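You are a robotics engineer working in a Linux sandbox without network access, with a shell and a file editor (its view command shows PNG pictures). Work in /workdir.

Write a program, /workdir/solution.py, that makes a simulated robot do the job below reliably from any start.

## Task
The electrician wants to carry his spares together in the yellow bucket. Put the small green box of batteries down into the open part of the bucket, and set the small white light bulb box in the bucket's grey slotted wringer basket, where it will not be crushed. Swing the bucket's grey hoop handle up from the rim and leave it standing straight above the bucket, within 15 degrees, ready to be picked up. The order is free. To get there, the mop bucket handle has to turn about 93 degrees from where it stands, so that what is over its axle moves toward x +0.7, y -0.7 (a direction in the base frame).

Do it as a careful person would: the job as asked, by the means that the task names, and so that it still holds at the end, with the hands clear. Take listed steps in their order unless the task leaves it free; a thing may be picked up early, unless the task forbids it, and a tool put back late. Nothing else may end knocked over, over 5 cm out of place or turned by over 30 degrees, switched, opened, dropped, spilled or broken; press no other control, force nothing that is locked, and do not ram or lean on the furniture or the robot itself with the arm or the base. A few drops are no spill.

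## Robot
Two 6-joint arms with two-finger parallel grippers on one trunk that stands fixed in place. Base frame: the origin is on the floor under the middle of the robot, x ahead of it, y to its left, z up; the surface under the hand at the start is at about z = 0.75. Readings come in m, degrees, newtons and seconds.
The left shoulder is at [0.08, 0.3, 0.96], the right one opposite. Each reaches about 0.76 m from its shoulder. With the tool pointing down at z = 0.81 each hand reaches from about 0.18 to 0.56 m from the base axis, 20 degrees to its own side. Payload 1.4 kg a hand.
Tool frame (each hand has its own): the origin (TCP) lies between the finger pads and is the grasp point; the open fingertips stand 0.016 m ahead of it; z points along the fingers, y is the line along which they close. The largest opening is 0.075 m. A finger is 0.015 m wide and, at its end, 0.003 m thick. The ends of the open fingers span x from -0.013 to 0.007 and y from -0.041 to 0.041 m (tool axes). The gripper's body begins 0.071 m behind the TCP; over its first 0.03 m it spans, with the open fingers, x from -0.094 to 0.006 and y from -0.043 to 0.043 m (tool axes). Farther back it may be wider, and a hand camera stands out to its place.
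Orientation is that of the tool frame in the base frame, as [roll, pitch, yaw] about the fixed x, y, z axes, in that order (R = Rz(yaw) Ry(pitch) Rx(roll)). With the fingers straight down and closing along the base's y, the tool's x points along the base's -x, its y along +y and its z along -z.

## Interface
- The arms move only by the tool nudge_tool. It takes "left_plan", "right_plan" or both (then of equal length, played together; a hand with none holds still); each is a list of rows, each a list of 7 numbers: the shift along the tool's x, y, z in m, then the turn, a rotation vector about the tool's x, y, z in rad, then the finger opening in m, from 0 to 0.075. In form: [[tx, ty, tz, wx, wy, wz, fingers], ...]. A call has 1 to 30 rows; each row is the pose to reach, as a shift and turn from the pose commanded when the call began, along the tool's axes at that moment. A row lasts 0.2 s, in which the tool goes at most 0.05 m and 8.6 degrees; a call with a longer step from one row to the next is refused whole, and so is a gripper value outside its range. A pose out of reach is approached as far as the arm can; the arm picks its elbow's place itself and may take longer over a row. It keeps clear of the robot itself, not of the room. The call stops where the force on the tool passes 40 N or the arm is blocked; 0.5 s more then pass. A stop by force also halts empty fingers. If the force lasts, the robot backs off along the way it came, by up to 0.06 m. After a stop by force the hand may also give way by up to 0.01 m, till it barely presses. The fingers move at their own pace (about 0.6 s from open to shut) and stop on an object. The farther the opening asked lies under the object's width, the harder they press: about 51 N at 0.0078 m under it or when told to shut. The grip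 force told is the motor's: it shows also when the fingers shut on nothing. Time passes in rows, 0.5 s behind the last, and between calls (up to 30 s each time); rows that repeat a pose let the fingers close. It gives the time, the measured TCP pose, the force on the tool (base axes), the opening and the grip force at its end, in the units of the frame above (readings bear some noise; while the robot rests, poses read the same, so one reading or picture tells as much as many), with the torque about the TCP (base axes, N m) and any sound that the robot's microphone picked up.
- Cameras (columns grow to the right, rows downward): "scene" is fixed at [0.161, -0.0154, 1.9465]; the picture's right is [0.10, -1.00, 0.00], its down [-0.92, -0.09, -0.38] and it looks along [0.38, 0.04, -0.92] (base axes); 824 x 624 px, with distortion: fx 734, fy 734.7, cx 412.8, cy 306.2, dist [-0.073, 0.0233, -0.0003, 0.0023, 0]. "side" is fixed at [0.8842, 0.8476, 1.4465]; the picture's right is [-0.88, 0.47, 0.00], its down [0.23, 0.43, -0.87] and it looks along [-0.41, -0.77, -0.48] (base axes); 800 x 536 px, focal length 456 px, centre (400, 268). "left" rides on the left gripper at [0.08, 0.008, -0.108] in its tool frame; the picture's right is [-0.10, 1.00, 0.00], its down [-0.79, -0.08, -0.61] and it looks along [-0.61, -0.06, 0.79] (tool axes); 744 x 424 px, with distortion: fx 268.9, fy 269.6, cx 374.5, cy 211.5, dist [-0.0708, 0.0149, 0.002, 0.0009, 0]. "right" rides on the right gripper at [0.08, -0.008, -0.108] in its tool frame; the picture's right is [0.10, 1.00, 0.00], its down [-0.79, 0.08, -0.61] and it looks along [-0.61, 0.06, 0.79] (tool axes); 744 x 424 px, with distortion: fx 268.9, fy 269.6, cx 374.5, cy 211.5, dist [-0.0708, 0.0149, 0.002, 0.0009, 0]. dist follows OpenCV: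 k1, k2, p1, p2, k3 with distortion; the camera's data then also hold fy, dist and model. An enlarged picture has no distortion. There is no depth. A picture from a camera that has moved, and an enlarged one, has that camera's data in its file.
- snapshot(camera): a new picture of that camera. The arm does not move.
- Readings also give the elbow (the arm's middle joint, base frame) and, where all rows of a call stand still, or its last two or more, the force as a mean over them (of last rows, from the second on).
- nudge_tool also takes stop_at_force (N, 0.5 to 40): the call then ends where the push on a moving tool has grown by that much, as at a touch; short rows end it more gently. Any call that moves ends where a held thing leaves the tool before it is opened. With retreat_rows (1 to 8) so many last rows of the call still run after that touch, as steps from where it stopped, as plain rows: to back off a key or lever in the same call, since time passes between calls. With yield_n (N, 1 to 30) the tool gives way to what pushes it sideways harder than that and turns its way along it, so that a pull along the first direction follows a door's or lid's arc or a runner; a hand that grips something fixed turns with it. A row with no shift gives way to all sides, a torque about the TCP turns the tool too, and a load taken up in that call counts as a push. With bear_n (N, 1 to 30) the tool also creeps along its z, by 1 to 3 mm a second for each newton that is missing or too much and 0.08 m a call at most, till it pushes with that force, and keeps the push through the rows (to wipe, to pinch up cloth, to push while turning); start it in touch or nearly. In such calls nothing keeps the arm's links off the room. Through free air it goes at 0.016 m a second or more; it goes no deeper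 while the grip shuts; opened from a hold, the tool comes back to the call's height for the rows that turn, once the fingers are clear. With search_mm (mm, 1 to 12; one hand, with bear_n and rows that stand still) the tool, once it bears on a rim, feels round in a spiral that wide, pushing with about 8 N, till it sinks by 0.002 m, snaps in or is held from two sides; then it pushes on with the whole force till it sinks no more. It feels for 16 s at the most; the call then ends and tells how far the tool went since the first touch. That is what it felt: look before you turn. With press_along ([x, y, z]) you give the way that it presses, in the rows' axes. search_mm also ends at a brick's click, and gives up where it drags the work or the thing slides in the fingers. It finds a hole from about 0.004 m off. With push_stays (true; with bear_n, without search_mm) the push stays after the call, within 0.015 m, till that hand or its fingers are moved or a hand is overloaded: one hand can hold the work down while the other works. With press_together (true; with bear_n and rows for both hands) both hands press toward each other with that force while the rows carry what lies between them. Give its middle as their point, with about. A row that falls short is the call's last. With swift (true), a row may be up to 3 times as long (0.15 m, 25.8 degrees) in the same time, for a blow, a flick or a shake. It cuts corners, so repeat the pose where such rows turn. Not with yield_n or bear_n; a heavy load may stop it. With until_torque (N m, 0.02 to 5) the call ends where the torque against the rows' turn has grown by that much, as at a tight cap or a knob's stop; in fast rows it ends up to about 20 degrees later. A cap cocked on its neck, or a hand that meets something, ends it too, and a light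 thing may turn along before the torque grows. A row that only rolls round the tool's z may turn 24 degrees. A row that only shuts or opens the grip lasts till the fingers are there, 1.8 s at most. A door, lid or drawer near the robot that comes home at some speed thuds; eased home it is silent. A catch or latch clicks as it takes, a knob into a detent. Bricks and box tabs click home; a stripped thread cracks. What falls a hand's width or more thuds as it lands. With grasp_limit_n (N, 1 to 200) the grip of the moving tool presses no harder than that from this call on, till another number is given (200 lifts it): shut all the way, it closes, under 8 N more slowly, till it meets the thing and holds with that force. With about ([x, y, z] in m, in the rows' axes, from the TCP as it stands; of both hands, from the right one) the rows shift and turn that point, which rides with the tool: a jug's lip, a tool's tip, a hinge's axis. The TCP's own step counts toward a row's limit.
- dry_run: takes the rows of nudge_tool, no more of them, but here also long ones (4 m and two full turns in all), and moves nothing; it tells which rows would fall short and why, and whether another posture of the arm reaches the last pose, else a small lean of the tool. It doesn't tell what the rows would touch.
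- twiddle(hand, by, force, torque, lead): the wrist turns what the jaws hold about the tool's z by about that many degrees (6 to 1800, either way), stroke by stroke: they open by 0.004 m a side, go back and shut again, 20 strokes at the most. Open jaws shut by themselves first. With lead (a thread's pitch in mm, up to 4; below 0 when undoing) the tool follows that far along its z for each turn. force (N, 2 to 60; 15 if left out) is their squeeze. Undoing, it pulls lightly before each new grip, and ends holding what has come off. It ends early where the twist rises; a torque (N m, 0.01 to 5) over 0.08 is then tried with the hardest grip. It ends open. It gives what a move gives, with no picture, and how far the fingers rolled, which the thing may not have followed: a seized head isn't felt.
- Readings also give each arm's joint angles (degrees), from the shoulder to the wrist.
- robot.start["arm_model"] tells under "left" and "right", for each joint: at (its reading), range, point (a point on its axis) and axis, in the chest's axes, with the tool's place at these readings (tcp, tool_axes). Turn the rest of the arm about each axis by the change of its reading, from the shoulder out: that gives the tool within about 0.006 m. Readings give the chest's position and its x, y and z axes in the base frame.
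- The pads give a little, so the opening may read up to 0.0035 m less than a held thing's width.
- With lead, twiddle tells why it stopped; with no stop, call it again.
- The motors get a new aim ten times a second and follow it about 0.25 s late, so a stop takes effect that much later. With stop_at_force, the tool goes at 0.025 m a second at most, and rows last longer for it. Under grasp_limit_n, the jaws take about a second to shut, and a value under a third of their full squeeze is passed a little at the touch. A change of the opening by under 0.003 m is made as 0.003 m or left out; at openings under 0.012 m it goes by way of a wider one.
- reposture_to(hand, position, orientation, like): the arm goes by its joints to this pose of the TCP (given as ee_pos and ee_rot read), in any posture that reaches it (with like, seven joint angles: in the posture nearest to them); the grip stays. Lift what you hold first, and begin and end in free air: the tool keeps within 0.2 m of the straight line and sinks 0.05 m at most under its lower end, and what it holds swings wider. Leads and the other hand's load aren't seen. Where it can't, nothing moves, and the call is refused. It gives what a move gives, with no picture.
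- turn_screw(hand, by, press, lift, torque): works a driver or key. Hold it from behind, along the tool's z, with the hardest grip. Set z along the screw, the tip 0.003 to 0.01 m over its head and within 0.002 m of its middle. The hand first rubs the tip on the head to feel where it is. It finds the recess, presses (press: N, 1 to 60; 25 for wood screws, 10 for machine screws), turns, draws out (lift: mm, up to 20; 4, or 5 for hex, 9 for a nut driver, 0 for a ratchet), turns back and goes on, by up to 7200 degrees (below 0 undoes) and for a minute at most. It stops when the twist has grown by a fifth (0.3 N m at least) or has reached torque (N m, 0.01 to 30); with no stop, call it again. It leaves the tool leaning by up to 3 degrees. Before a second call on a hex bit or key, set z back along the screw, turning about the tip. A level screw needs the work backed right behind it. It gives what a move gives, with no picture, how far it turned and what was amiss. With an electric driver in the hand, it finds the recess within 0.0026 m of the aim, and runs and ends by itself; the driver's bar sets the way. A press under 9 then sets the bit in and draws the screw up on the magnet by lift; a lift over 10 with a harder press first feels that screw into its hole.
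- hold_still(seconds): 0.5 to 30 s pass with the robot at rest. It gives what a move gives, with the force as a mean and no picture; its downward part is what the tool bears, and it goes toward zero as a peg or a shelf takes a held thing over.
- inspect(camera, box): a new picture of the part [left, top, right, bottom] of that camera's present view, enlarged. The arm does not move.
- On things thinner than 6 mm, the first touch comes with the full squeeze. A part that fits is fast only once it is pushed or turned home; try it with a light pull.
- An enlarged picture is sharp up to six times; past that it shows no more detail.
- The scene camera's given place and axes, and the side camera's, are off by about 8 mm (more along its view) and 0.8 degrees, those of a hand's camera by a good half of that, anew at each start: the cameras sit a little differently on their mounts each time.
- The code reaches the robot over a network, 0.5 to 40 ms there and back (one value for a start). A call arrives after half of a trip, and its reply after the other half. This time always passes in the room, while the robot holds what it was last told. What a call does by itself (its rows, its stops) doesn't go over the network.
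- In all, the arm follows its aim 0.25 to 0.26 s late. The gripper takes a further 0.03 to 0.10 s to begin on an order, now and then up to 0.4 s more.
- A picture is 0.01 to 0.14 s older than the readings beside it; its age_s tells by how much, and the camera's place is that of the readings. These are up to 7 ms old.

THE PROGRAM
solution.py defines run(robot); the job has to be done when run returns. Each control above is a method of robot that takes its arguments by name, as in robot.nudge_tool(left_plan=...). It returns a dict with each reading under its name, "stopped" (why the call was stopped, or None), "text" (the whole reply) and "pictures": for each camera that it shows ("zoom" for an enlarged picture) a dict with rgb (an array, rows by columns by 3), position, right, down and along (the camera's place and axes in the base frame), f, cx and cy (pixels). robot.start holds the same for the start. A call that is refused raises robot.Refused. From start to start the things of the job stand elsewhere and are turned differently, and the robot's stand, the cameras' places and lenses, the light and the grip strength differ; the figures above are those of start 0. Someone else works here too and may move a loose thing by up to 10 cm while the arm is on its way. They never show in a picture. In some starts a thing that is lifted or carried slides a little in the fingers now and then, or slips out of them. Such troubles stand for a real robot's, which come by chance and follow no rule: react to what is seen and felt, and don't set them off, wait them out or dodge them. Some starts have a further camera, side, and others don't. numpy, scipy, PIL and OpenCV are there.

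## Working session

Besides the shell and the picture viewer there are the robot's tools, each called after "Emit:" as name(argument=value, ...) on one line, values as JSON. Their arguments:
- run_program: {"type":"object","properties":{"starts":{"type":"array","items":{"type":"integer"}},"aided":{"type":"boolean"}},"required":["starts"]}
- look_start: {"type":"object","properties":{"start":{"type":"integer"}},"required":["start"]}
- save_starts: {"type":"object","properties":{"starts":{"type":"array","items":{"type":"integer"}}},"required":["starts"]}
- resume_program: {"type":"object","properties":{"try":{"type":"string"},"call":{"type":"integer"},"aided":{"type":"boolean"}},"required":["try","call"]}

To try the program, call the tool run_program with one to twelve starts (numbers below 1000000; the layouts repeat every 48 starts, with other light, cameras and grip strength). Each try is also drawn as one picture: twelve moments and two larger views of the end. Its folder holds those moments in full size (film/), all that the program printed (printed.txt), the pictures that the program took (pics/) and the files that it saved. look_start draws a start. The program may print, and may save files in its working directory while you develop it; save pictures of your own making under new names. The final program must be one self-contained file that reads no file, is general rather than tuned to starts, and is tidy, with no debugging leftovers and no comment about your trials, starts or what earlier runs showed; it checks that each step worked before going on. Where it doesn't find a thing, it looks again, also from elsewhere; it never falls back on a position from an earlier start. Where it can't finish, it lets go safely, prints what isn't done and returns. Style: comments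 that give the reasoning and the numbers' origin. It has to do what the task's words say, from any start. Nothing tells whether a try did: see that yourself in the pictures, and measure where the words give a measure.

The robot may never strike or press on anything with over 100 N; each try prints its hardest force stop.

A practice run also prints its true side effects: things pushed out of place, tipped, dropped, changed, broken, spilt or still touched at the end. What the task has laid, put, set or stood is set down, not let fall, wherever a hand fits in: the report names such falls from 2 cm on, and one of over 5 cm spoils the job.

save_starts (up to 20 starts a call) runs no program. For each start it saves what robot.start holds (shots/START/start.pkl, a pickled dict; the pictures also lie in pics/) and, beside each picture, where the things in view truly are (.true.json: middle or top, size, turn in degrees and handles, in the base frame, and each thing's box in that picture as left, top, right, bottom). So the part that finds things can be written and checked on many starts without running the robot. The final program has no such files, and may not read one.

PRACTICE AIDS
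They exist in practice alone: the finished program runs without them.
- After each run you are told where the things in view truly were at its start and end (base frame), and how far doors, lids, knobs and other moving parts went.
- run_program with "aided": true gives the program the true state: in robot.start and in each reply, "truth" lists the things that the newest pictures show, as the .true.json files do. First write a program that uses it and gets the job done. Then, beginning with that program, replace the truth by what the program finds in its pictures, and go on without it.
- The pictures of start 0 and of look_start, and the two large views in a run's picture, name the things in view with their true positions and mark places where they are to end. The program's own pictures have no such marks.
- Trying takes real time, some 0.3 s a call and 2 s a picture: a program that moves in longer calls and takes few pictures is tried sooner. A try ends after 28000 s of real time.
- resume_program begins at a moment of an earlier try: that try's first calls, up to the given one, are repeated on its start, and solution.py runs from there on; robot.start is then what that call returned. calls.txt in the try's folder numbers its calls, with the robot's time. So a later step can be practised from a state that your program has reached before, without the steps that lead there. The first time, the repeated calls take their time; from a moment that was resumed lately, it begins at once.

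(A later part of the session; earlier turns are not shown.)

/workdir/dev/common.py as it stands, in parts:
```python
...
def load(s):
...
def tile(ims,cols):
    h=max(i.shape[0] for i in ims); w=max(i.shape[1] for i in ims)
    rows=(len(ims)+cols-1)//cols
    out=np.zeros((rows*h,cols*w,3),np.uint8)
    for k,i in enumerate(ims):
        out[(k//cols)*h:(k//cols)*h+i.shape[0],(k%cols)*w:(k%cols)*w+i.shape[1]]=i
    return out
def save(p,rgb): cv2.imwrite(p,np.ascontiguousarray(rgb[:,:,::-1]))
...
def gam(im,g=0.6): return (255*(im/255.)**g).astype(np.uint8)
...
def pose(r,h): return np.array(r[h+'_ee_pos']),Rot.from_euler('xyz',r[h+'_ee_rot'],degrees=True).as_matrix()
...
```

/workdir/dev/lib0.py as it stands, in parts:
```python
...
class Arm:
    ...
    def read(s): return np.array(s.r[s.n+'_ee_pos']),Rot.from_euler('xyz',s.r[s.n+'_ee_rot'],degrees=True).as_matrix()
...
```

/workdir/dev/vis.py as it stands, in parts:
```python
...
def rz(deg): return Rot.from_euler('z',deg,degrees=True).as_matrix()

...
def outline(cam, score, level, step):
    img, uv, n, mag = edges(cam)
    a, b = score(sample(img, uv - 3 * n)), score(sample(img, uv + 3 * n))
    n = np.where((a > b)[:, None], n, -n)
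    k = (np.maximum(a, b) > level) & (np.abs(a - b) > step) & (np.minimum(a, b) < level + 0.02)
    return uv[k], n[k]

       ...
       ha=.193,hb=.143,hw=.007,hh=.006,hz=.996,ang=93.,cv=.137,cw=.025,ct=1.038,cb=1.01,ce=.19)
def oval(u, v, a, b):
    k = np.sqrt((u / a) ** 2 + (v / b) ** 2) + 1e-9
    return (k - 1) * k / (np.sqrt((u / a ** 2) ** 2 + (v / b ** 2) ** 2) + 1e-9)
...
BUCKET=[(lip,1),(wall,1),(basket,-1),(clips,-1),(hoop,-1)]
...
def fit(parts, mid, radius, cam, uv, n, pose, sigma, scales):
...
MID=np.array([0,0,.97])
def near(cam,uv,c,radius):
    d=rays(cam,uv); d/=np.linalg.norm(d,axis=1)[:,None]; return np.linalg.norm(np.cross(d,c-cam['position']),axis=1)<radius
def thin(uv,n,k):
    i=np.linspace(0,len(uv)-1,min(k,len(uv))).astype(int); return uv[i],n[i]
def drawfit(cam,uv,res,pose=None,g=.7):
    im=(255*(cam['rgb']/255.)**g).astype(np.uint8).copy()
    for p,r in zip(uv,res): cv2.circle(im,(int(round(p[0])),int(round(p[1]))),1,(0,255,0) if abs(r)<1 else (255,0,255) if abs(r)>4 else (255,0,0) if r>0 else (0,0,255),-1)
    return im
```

View /workdir/dev/a.png

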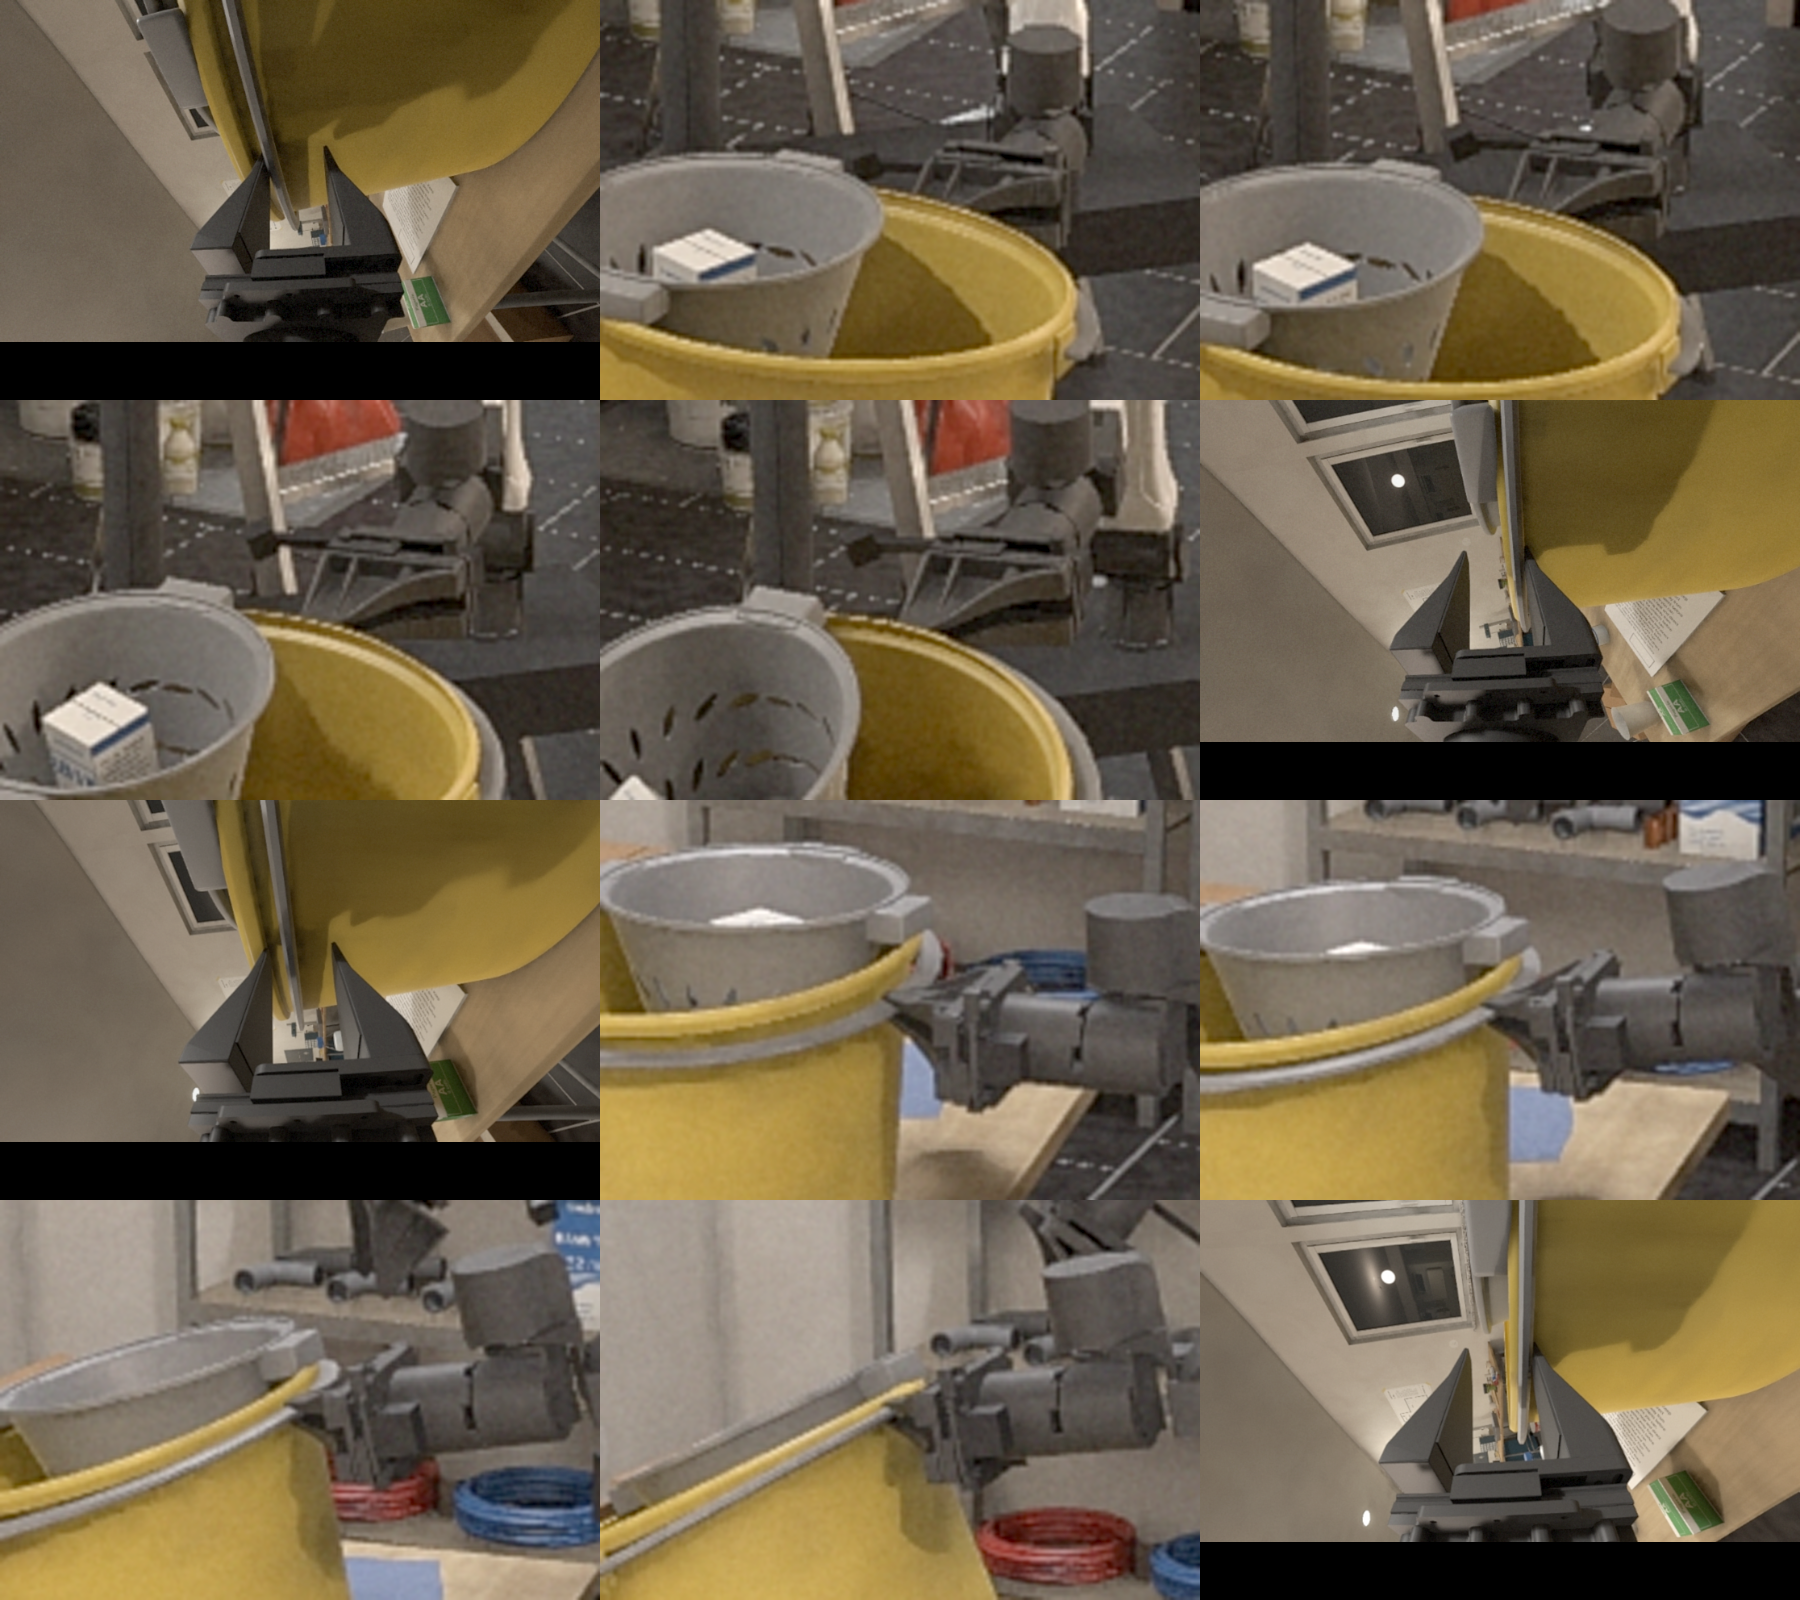

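```bash
cd /workdir/dev && cat > t3.py <<'E'
from common import *
ims=[]
for s,ts in ((22,('bat0','bat1','v0','v1','v2','v3','v4','hoop0','bulb0')),(18,('bat0','bat1','v0','v2','bulb0','bulb1','bulb2','bulb3','bulb4'))):
    for t in ts:
        a,r=pickle.load(open(f'../runs/011_start{s}/shot_{t}.pkl','rb')); k,c=list(r['pictures'].items())[0]
        ims.append(gam(cv2.resize(c['rgb'],(600,342),interpolation=cv2.INTER_AREA),.7))
save('a.png',tile(ims,3))
E
python3 t3.py; cat opt2.py opt3.py gen1.py path1.py
```

```text
from kin import *
from scipy.optimize import differential_evolution as de
import sys
def handv(w):
    P=[box((-.094,.006),(-.044,.044),(-.09,-.071),.03),cyl(2,[-.044,0,0],.029,-.197,-.09,10,.02),box((-.094,-.07),(-.015,.015),(-.115,-.1),.05)]
    for s in(1,-1):
        for z,x0,th in[(.016,-.013,.003),(-.06,-.094,.024)]:
            for x in (x0,.007): P.append([[x,s*(w/2+th),z]])
    c=box((-.011,.011),(-.011,.011),(-.011,.011),.03)@ry(np.radians(-37.7)).T+[.0885,.008,-.119]
    P+= [c,box((-.0,.075),(.0,.009),(-.128,-.12),.015)]
    return np.vstack(P)
H=handv(.048); 
BOX=box((-.03,.03),(-.02,.02),(-.012,.068),.08)
M5=np.vstack([cyl(0,[0,0,0],.029,-.088,-.03,10,.02),box((-.088,-.03),(-.016,.016),(-.045,-.044),.05)])
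M4=cyl(1,[0,0,0],.034,-.045,.045,12,.02)
FA=box((.0,.028),(-.03,.03),(-.12,-.03),.02)
def dist(P,B,yaw,inside):
    c,s=np.cos(yaw)[:,None],np.sin(yaw)[:,None]
    dx=P[...,0]-B[:,0,None]; dy=P[...,1]-B[:,1,None]; u=dx*c+dy*s; v=-dx*s+dy*c; z=P[...,2]
    zz=np.clip(z,.75,1.02); a=.158+(zz-.75)*.075; b=.112+(zz-.75)*.066
    k=np.hypot(u/a,v/b); g=np.hypot(u/a**2,v/b**2)/np.maximum(k,1e-9); e=(k-1)/np.maximum(g,1e-9)
    dr=np.where(inside,-e,np.abs(e-.005)-.005); dz=z-1.02
    wall=np.where(dz>0,np.hypot((np.abs(e-.005)-.005).clip(0),dz),np.maximum(dr,dz))
    r=np.hypot(u+.065,v); rb=.066+(np.clip(z,.903,1.04)-.903)*(.108-.066)/.137+np.where(z>1.025,.005,0)
    dz=np.maximum(z-1.04,.903-z); dr=r-rb
    bask=np.hypot(dr.clip(0),dz.clip(0))+np.minimum(np.maximum(dr,dz),0)
    return np.minimum(wall,bask),u,v
def evalq(q,B,yaw):
    T,R,k=fk(q)
    tf=lambda o,R,P:o[:,None]+P@R.transpose(0,2,1)
    P=np.concatenate([tf(T,R,H),tf(T,R,BOX),tf(k['X'],k['R4'],M5),tf(k['W'],k['R4'],M4),tf(k['W'],k['R3'],FA)],1)
    ins=np.arange(P.shape[1])<len(H)+len(BOX)+len(M5)+len(M4)
    d,u,v=dist(P,B,yaw,ins)
    return d,T,R,u,v
if __name__=='__main__':
  B0=np.array([float(sys.argv[1]),float(sys.argv[2])]); zt=float(sys.argv[3])
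  for turn in (0,30,45,60,75,90,110,130):
    best=[]
    for rl in ((-116,-30),(30,116)):
      def cost(x):
        x=x.T; q=x[:,:6]; B=B0+x[:,6:7]*U[:2]+x[:,7:8]*V[:2]
        d,T,R,u,v=evalq(q,B,np.full(len(q),np.radians(45+turn)))
        return -d.min(1)+np.abs(T[:,2]-zt)*1.0
      r=de(cost,[(10,45),(30,80),(30,110),(-10,86),(50,130),rl,(-.1,.02),(0,.07)],seed=1,maxiter=260,popsize=12,tol=1e-5,polish=False,vectorized=True,updating='deferred',mutation=(.4,.8),recombination=.95)
      x=r.x; B=B0+x[6]*U[:2]+x[7]*V[:2]; d,T,R,u,v=evalq(x[None,:6],B[None],np.radians([45+turn]))
      print('turn',turn,'clear %.1f mm'%(d.min()*1000),'q',x[:6].round(0),'shift',x[6:].round(3),'z %.3f'%T[0,2],'tilt %.0f'%np.degrees(np.arccos(-R[0,2,2])),'tip uv',u[0,len(H):len(H)+8].mean().round(3),v[0,len(H):len(H)+8].mean().round(3),flush=True)
import opt2
from opt2 import *
from scipy.optimize import minimize
def setbox(tg,along=-.025,up=.012):
    R=ry(np.radians(180-tg)); opt2.BOX=(box((-.04,.04),(-.02,.02),(-.03,.03),.03)-[along,0,up])@R
def level(q0,B,yaw,z,trust,umin=None):
    def f(q):
        d,T,R,u,v=evalq(q,np.repeat(B[None],len(q),0),np.full(len(q),yaw))
        c=-np.log(np.exp(-d/.001).sum(1))*.001
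        ub=u[:,len(H):len(H)+len(opt2.BOX)].mean(1)
        pen=np.abs(T[:,2]-z)+(0 if umin is None else (umin-ub).clip(0)*.5)+(32-q[:,2]).clip(0)*.002+(q[:,3]-84).clip(0)*.002+(np.abs(q[:,5])-114).clip(0)*.002
        return -np.minimum(c,.03)+pen+(0 if trust is None else trust*(((q-q0)/[5,8,15,15,8,15])**2).sum(1))
    rng=np.random.default_rng(0); m=q0.copy(); C=np.diag(np.array([2,3,6,6,4,8.])**2)*(3 if trust is None else 1)
    for it in range(45 if trust is None else 28):
        X=rng.multivariate_normal(m,C,120); c=f(X); E=X[np.argsort(c)[:18]]
        C=.5*C+.5*(E-m).T@(E-m)/len(E); m=E.mean(0)
    return m
def report(q,B,yaw):
    d,T,R,u,v=evalq(q[None],B[None],np.array([yaw])); n=np.cumsum([0,len(H)-30,30,len(opt2.BOX),len(M5),len(M4),len(FA)])
    Rb=rz(np.array(-yaw))@R[0]; Tb=rz(np.array(-yaw))@(T[0]-[*B,0])
    return d.min(),'q %s tcp %s z %s x %s clr %s box uv %.3f %.3f low %.3f'%(q.round(0),Tb.round(3),Rb[:,2].round(2),Rb[:,0].round(2),[int(d[0,a:b].min()*1000) for a,b in zip(n,n[1:])],u[0,n[2]:n[3]].mean(),v[0,n[2]:n[3]].mean(),(T[0]+opt2.BOX@R[0].T)[:,2].min())
if __name__=='__main__':
    setbox(60)
    B0=np.array([float(sys.argv[1]),float(sys.argv[2])])
    for turn in map(float,sys.argv[3].split(',')):
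        yaw=np.radians(45+turn); B=B0-.065*U[:2]+.065*np.array([np.cos(yaw),np.sin(yaw)])
        q=level(np.array([24,58,55,52,83,55+turn/2]),B,yaw,.83,None,.04); out=[]
        for z in np.arange(.83,1.12,.03):
            q=level(q,B,yaw,z,.001,.04 if z<.84 else None); out.append(report(q,B,yaw))
        print('turn',turn,'min',[round(o[0]*1000) for o in out])
        if len(sys.argv)>4:
            for o in out: print('  ',o[1])
from opt3 import *
setbox(60); B0=np.array([.6,-.024]); turn=63
yaw=np.radians(45+turn); B=B0-.065*U[:2]+.065*np.array([np.cos(yaw),np.sin(yaw)])
q=level(np.array([24,58,55,52,83,55+turn/2]),B,yaw,.83,None,.04); out=[]
for z in np.arange(.83,1.12,.02):
    q=level(q,B,yaw,z,.002,.04 if z<.84 else None); T,R,k=fk(q)
    out.append([*(rz(np.array(-yaw))@(T-[*B,0])).round(4).tolist(),*Rot.from_matrix(rz(np.array(-yaw))@R).as_quat().round(4).tolist()])
    print('#',report(q,B,yaw)[1])
print('PATH=',out[::-1])
# q [24. 59. 54. 65. 73. 82.] tcp [0.045 0.046 0.83 ] z [-0.23  0.18 -0.96] x [-0.61  0.74  0.29] clr [10, 12, 22, 13, 11, 25] box uv 0.040 0.050 low 0.756
# q [23. 58. 54. 67. 70. 84.] tcp [0.041 0.051 0.85 ] z [-0.27  0.21 -0.94] x [-0.63  0.71  0.33] clr [13, 15, 20, 14, 15, 35] box uv 0.035 0.055 low 0.777
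# q [23. 56. 53. 71. 68. 82.] tcp [0.044 0.057 0.87 ] z [-0.28  0.24 -0.93] x [-0.61  0.71  0.36] clr [12, 13, 14, 14, 27, 48] box uv 0.037 0.063 low 0.799
# q [23. 55. 52. 73. 67. 78.] tcp [0.048 0.059 0.89 ] z [-0.3   0.25 -0.92] x [-0.55  0.75  0.38] clr [10, 12, 12, 14, 42, 63] box uv 0.041 0.064 low 0.818
# q [22. 52. 51. 73. 67. 69.] tcp [0.055 0.057 0.91 ] z [-0.32  0.21 -0.92] x [-0.42  0.84  0.34] clr [10, 12, 11, 21, 64, 82] box uv 0.046 0.061 low 0.836
# q [22. 49. 52. 70. 68. 50.] tcp [0.061 0.049 0.93 ] z [-0.39  0.12 -0.91] x [-0.11  0.98  0.18] clr [14, 18, 14, 40, 90, 105] box uv 0.050 0.051 low 0.853
# q [21. 45. 53. 69. 67. 45.] tcp [0.067 0.049 0.95 ] z [-0.42  0.1  -0.9 ] x [-0.03  0.99  0.12] clr [13, 34, 14, 63, 112, 124] box uv 0.055 0.050 low 0.872
# q [22. 42. 54. 68. 71. 42.] tcp [0.073 0.043 0.97 ] z [-0.42  0.01 -0.91] x [0.01 1.   0.01] clr [16, 46, 19, 88, 138, 147] box uv 0.062 0.041 low 0.891
# q [19. 42. 48. 65. 79. 38.] tcp [ 0.084 -0.013  0.99 ] z [-0.41 -0.21 -0.89] x [-0.01  0.97 -0.22] clr [26, 34, 28, 117, 160, 166] box uv 0.073 -0.020 low 0.912
# q [20. 41. 45. 70. 82. 38.] tcp [ 0.095 -0.007  1.01 ] z [-0.36 -0.24 -0.9 ] x [-0.02  0.97 -0.25] clr [30, 55, 34, 140, 184, 187] box uv 0.085 -0.016 low 0.932
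# q [19. 39. 43. 73. 82. 38.] tcp [ 0.104 -0.005  1.03 ] z [-0.36 -0.25 -0.9 ] x [-0.03  0.96 -0.26] clr [30, 75, 31, 159, 203, 204] box uv 0.094 -0.014 low 0.953
# q [19. 37. 41. 74. 82. 37.] tcp [ 0.109 -0.002  1.05 ] z [-0.38 -0.28 -0.88] x [-0.03  0.96 -0.29] clr [30, 93, 31, 179, 221, 220] box uv 0.099 -0.012 low 0.973
# q [19. 36. 39. 75. 83. 37.] tcp [ 0.114 -0.003  1.07 ] z [-0.39 -0.31 -0.87] x [-0.04  0.95 -0.32] clr [42, 108, 30, 199, 238, 236] box uv 0.103 -0.013 low 0.994
# q [18. 35. 37. 76. 83. 36.] tcp [ 0.122 -0.006  1.09 ] z [-0.4  -0.35 -0.85] x [-0.05  0.93 -0.36] clr [57, 123, 30, 219, 255, 251] box uv 0.111 -0.017 low 1.015
# q [18. 34. 35. 76. 84. 36.] tcp [ 0.122 -0.009  1.11 ] z [-0.43 -0.4  -0.81] x [-0.07  0.91 -0.41] clr [73, 134, 30, 237, 270, 263] box uv 0.111 -0.022 low 1.037
PATH= [[0.1224, -0.0089, 1.11, 0.6809, 0.6649, -0.3068, -0.0061], [0.1223, -0.0055, 1.09, 0.6876, 0.6707, -0.2776, -0.0131], [0.1141, -0.0028, 1.07, 0.6939, 0.6719, -0.2578, -0.0247], [0.1095, -0.0019, 1.05, 0.695, 0.6777, -0.2379, -0.0329], [0.1042, -0.0046, 1.03, 0.6957, 0.6814, -0.2244, -0.0368], [0.0946, -0.0069, 1.01, 0.6982, 0.6808, -0.2174, -0.0423], [0.084, -0.0126, 0.99, 0.6992, 0.6748, -0.2262, -0.0678], [0.0733, 0.043, 0.97, 0.6941, 0.6875, -0.1479, -0.1538], [0.0668, 0.0492, 0.95, 0.6688, 0.71, -0.1107, -0.1907], [0.0607, 0.0493, 0.93, 0.6395, 0.7402, -0.0813, -0.1909], [0.0545, 0.0573, 0.91, 0.5016, 0.8424, 0.0081, -0.1968], [0.048, 0.0592, 0.89, 0.4335, 0.8795, 0.0452, -0.1912], [0.0435, 0.0574, 0.87, 0.4062, 0.8943, 0.0529, -0.1798], [0.0406, 0.0507, 0.85, 0.3997, 0.9006, 0.0412, -0.1656], [0.045, 0.0461, 0.83, 0.4151, 0.8978, 0.0342, -0.1431]]
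```

View /workdir/dev/a.png

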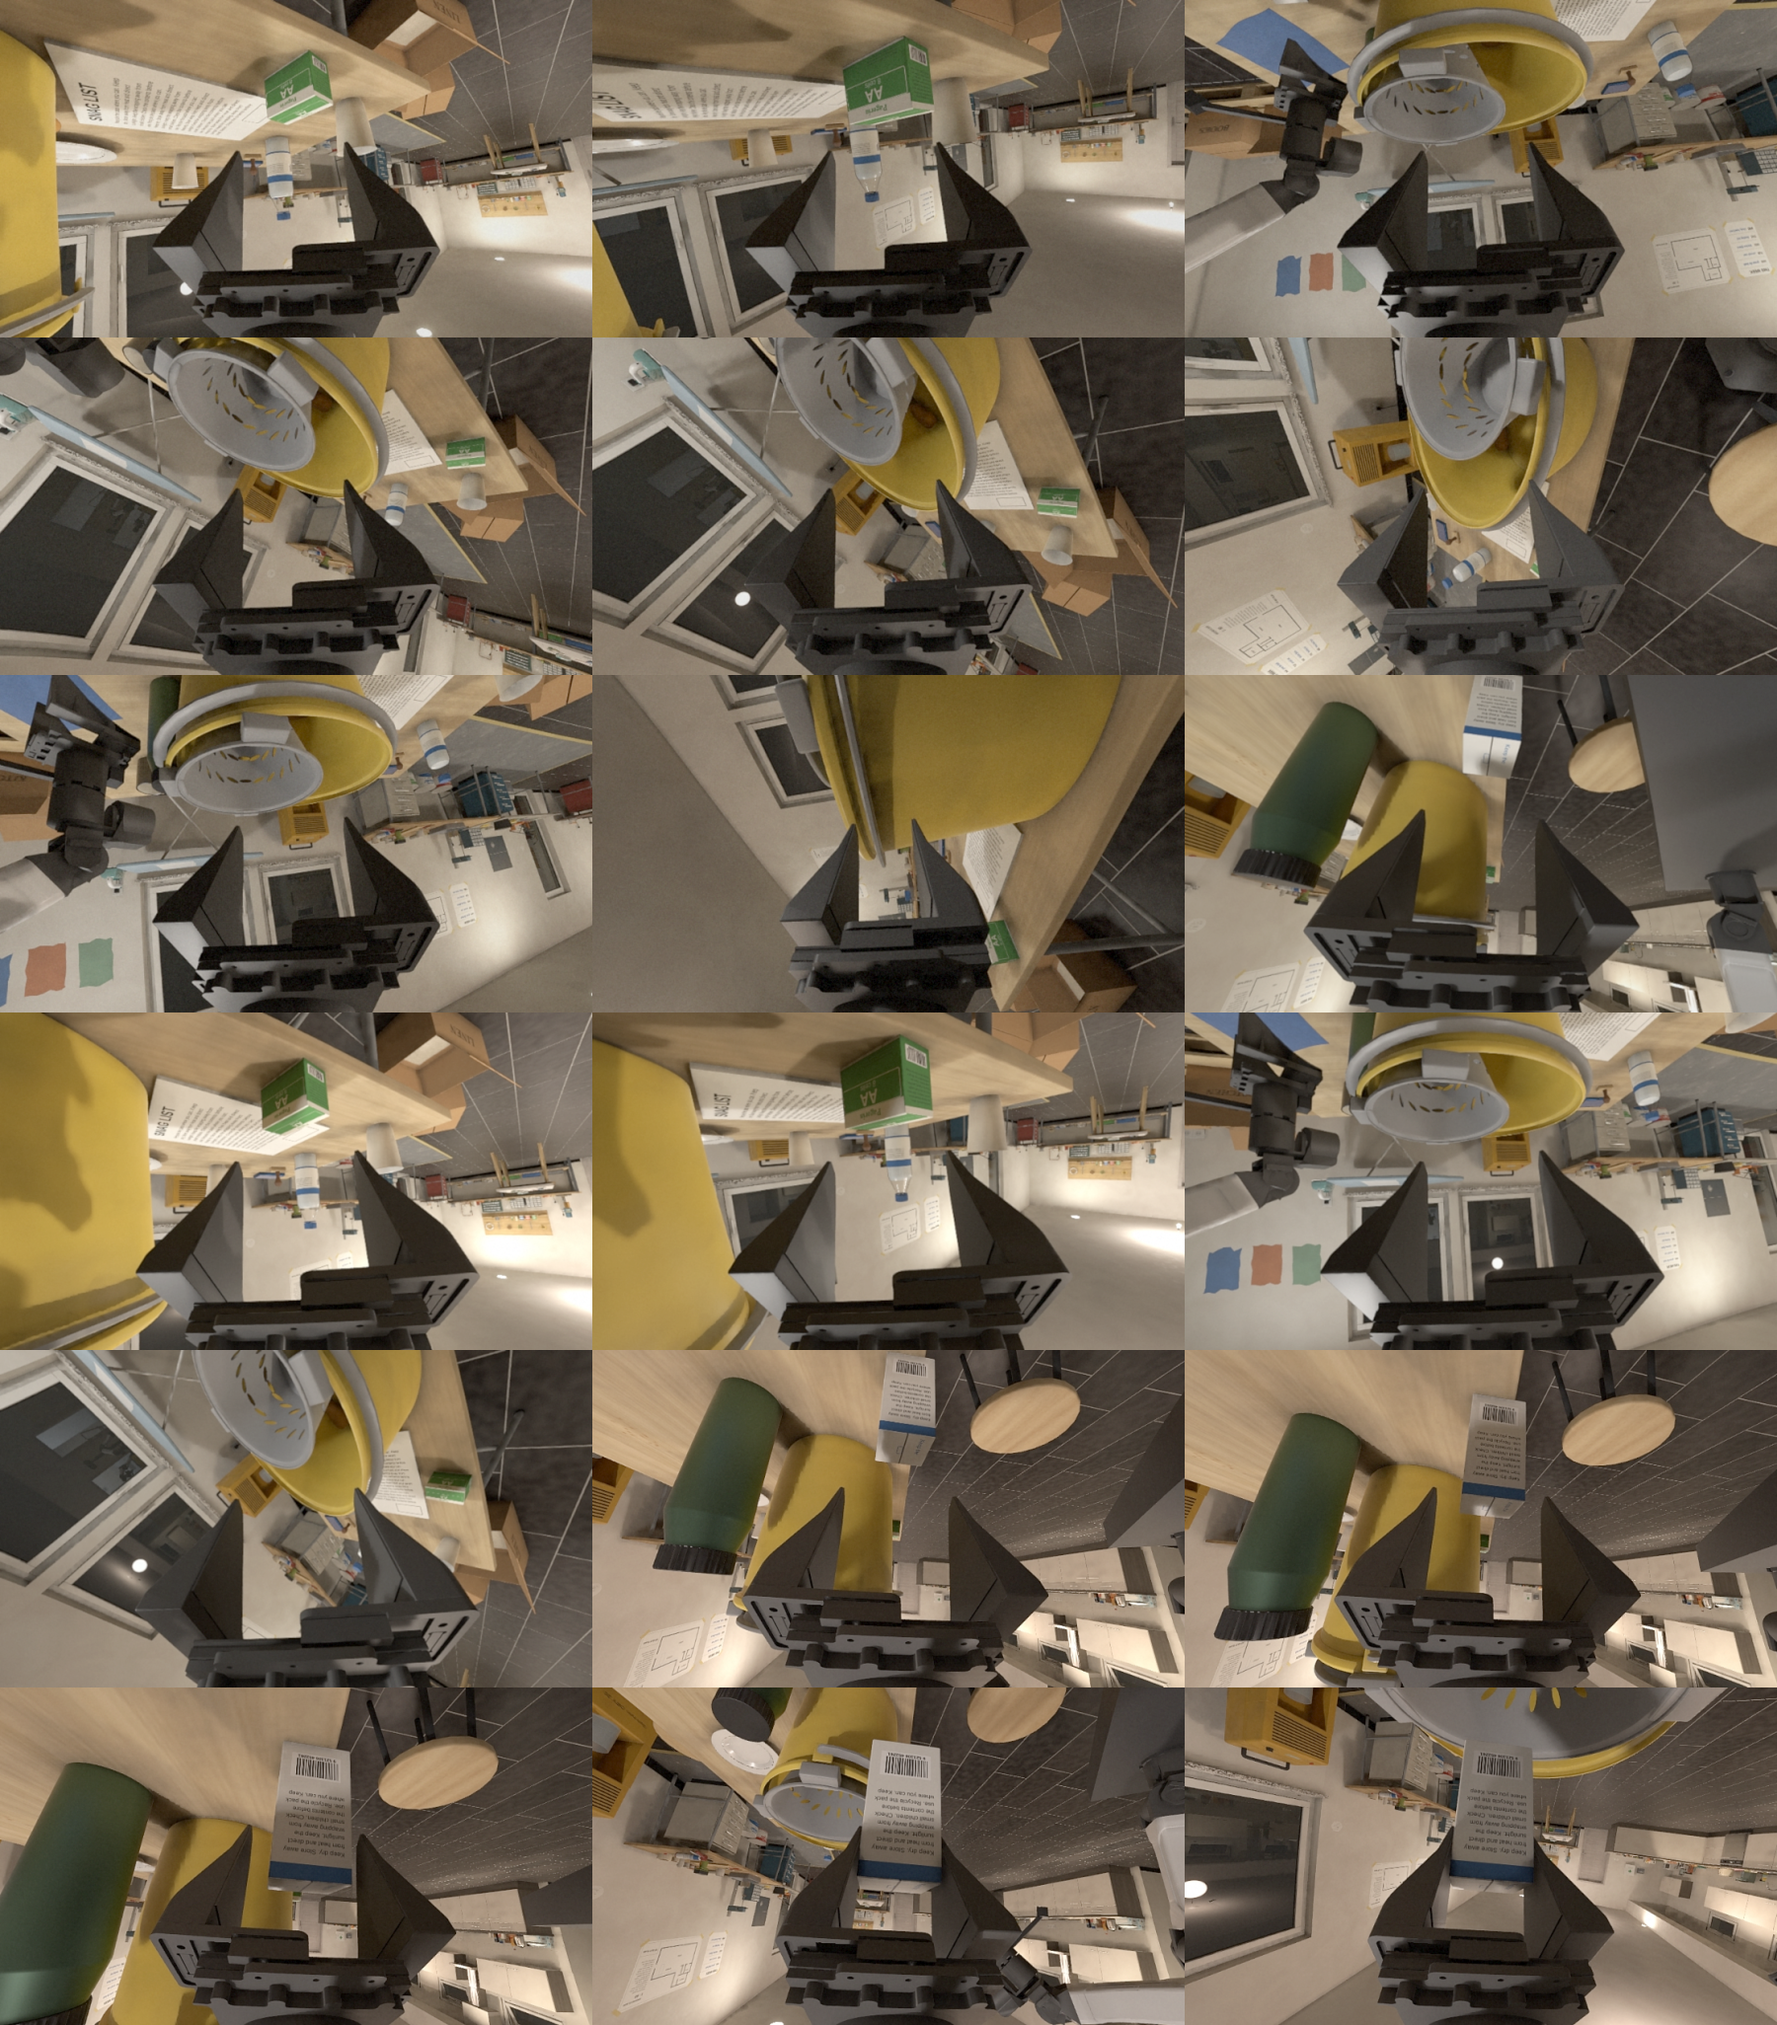

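```bash
cd /workdir/dev && python3 - <<'E'
import re
s=open('vis.py').read()
a=s.index("S=dict("); b=s.index("def oval")
s=s[:a]+"""S=dict(la=.1841,lb=.135,lw=.0039,lz=1.0129,lh=.0051,a0=.1564,b0=.1147,a1=.1738,b1=.131,cu=-.0651,r0=.0617,r1=.1043,cz=.908,rr=.1115,rz=1.04,rh=.0042,
       ha=.1947,hb=.1427,hw=.0083,hh=.0036,hz=.996,ang=93.,cv=.1358,cw=.0246,ct=1.0384,cb=1.0154,ce=.1941)
"""+s[b:]
open('vis.py','w').write(s)
E
cat > t4.py <<'E'
from common import *
from vis import *
import time
np.set_printoptions(suppress=True,linewidth=200)
ims=[]; out=[]
for s in (22,18):
    st,tr=load(s); B=np.array(tr['mop bucket']['centre'])*[1,1,0]; R0=rz(45)
    for t in ('v0','v1','v2','v3','v4','hoop0','hoop1','bat0','bat1'):
        a,r=pickle.load(open(f'../runs/011_start{s}/shot_{t}.pkl','rb')); k,c=list(r['pictures'].items())[0]
        c={k:(np.array(v) if isinstance(v,list) else v) for k,v in c.items()}
        t0=time.time()
        uv,n=outline(c,yellowness,.18,.07); k=near(c,uv,B+MID,.28); uv,n=thin(uv[k],n[k],400)
        (p,R),res=fit(BUCKET,MID,.28,c,uv,n,(B,R0),np.array([.03]*3+[.1]*3),[16,12,8,6,4,3,2,2,1.5,1,1,1,1])
        # true camera = T_true * T_fit^-1 * read camera
        D=R0@R.T; tp,tR=pose(a,'left'); tt=B+D@(tp-p); ct=B+D@(c['position']-p)
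        w=np.degrees(Rot.from_matrix(D).as_rotvec())
        print(s,t,'in %.2f'%(np.abs(res)<1).mean(),'rms %.2f'%np.sqrt((res[np.abs(res)<2]**2).mean()),'tcp err',((tt-tp)*1e3).round(1),'cam',((ct-c['position'])*1e3).round(1),'rot',w.round(1),'tool rot',(tR.T@w).round(1),'tool tcp',(tR.T@(tt-tp)*1e3).round(1),a['left_joint angles'],'%.1fs'%(time.time()-t0))
        ims.append(cv2.resize(drawfit(c,uv,res),(600,342),interpolation=cv2.INTER_AREA))
save('a.png',tile(ims,3))
E
python3 t4.py
```

```text
22 v0 in 0.16 rms 1.02 tcp err [  9.8   9.  -12. ] cam [12.9 11.1 -7.9] rot [ 1.2  1.4 -1.6] tool rot [0.9 1.8 1.3] tool tcp [ 6.1 13.1 10.6] [36.0, 21.2, 0.0, 35.7, 81.5, 89.7, -0.3] 0.1s
22 v1 in 0.08 rms 0.94 tcp err [ -6.9 -21.2  -7.7] cam [ -7.5 -36.9  -3.3] rot [3.2 1.6 6.1] tool rot [-5.9 -1.4 -3.6] tool tcp [ 14.9 -15.1  10.2] [35.1, 21.9, 0.0, 37.2, 81.3, 89.9, 44.9] 0.2s
22 v2 in 0.14 rms 0.99 tcp err [ 13.  -13.6   4.2] cam [ 16.8 -22.6  15.6] rot [5.4 4.3 1.6] tool rot [-6.8  1.6 -1.2] tool tcp [ -7.8 -15.    9.3] [21.5, 24.5, 0.0, 36.5, 81.4, 70.4, 44.9] 0.1s
22 v3 in 0.23 rms 0.77 tcp err [ 0.  -8.1  3.1] cam [  5.4 -15.    9. ] rot [4.  3.4 0.3] tool rot [-5.  -1.7 -0.3] tool tcp [ 6.8 -4.8  2.4] [19.7, 6.3, 0.0, 74.4, 57.4, 68.1, 84.4] 0.1s
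22 v4 in 0.22 rms 0.78 tcp err [-0.5  0.4 -5.8] cam [-0.6 -1.7 -1.7] rot [3.4 0.4 0.3] tool rot [-2.4  1.6  1.9] tool tcp [4.4 0.1 3.7] [49.7, 22.1, 0.0, 36.1, 82.1, 109.8, 20.4] 0.1s
22 hoop0 in 0.34 rms 0.60 tcp err [-21.4  -1.5   3.3] cam [-21.7  -6.7   9.4] rot [2.6 2.5 2.2] tool rot [-3.6 -2.3  0.3] tool tcp [ 15.   -2.8 -15.4] [17.4, 6.4, 0.0, 160.4, -74.9, 67.3, 89.3] 0.1s
22 hoop1 in 0.36 rms 0.58 tcp err [-12.9  -0.9   1.9] cam [-13.1  -2.3   7.3] rot [3.5 2.1 0.7] tool rot [-3.9 -0.7  1.2] tool tcp [ 9.1 -1.7 -9.2] [21.8, 16.4, 0.0, 147.8, -72.7, 71.2, 89.4] 0.1s
22 bat0 in 0.52 rms 0.62 tcp err [-25.    7.2   7.3] cam [-24.    3.8  13.7] rot [3.9 2.8 0.9] tool rot [-3.4  2.6  2.2] tool tcp [ 12.2   8.1 -22.7] [-2.1, 32.6, 0.0, 88.5, 13.6, 89.9, 0.0] 0.1s
22 bat1 in 0.71 rms 0.08 tcp err [-8.8 -5.4 -9.3] cam [-9.2 -6.  -5.9] rot [1.8 1.5 0.4] tool rot [-1.3  1.4  1.4] tool tcp [12.6 -5.1 -3.2] [-2.1, 40.3, 0.0, 98.6, -19.4, 90.0, 0.1] 0.1s
18 v0 in 0.34 rms 0.75 tcp err [13.1 -7.3  7.7] cam [ 12.9 -11.1  18. ] rot [2.7 3.6 1.4] tool rot [-1.4  4.5 -0.6] tool tcp [-16.   -0.2   5.4] [28.3, 25.1, 0.0, 35.2, 73.7, 89.7, -0.1] 0.1s
18 v1 in 0.32 rms 0.75 tcp err [ 10.6 -11.   -7.9] cam [ 11.2 -19.8  -4.2] rot [1.6 1.6 3.5] tool rot [-3.6 -0.5 -2. ] tool tcp [ 0.  -6.8 15.8] [27.5, 26.6, 0.0, 35.4, 73.4, 90.0, 44.5] 0.1s
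18 v2 in 0.35 rms 0.69 tcp err [17.7 -0.9 -3.4] cam [20.2 -3.1  3.8] rot [1.3 3.2 0.5] tool rot [-2.7  1.8 -1.2] tool tcp [-13.1  -1.4  12.3] [14.7, 28.6, 0.0, 34.9, 73.4, 70.5, 44.6] 0.1s
18 v3 in 0.48 rms 0.51 tcp err [ 1.4  1.4 -8. ] cam [ 3.6 -0.6 -5.6] rot [0.6 1.4 0.6] tool rot [-1.4 -0.5 -0.8] tool tcp [-3.6  5.   5.5] [13.8, 24.9, 0.0, 50.4, 62.8, 68.5, 84.6] 0.1s
18 v4 in 0.23 rms 0.99 tcp err [ 2.9 -5.2 10.9] cam [ 3.7 -6.6 19.1] rot [2.9 2.9 0.2] tool rot [-1.7  3.4  1.5] tool tcp [-10.6  -4.5  -4.5] [41.0, 26.2, 0.0, 36.8, 73.5, 109.8, 20.3] 0.1s
18 hoop0 in 0.59 rms 0.69 tcp err [ 8.3  5.8 -8.8] cam [ 8.2  5.4 -7.4] rot [-1.1  0.7  0.2] tool rot [ 0.2 -0.1 -1.2] tool tcp [-9.8  8.7  2.8] [6.3, 21.9, 0.0, 137.4, -67.0, 56.2, 88.9] 0.1s
18 hoop1 in 0.40 rms 0.56 tcp err [-17.1 -12.8   6.2] cam [-17.5 -24.7   8.7] rot [-0.2  1.1  5.1] tool rot [-0.7 -5.1 -1. ] tool tcp [20.8 -6.2 -4.7] [11.1, 29.7, 0.0, 124.6, -62.6, 60.4, 89.0] 0.1s
18 bat0 in 0.52 rms 0.45 tcp err [21.1  4.4 16. ] cam [23.8  8.7 27.4] rot [ 3.4  4.7 -2.6] tool rot [-0.6  4.8  4.2] tool tcp [-26.2   4.8   3.6] [0.8, 40.8, 0.0, 75.5, 18.8, 90.2, -0.1] 0.1s
18 bat1 in 0.60 rms 0.43 tcp err [-1.2  4.7 -1. ] cam [-1.8  1.3  2.6] rot [0.5 1.5 1.5] tool rot [-1.6  1.5 -0.4] tool tcp [ 1.5  4.7 -0.6] [0.9, 46.7, 0.0, 87.0, -14.3, 90.1, 0.0] 0.1s
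```

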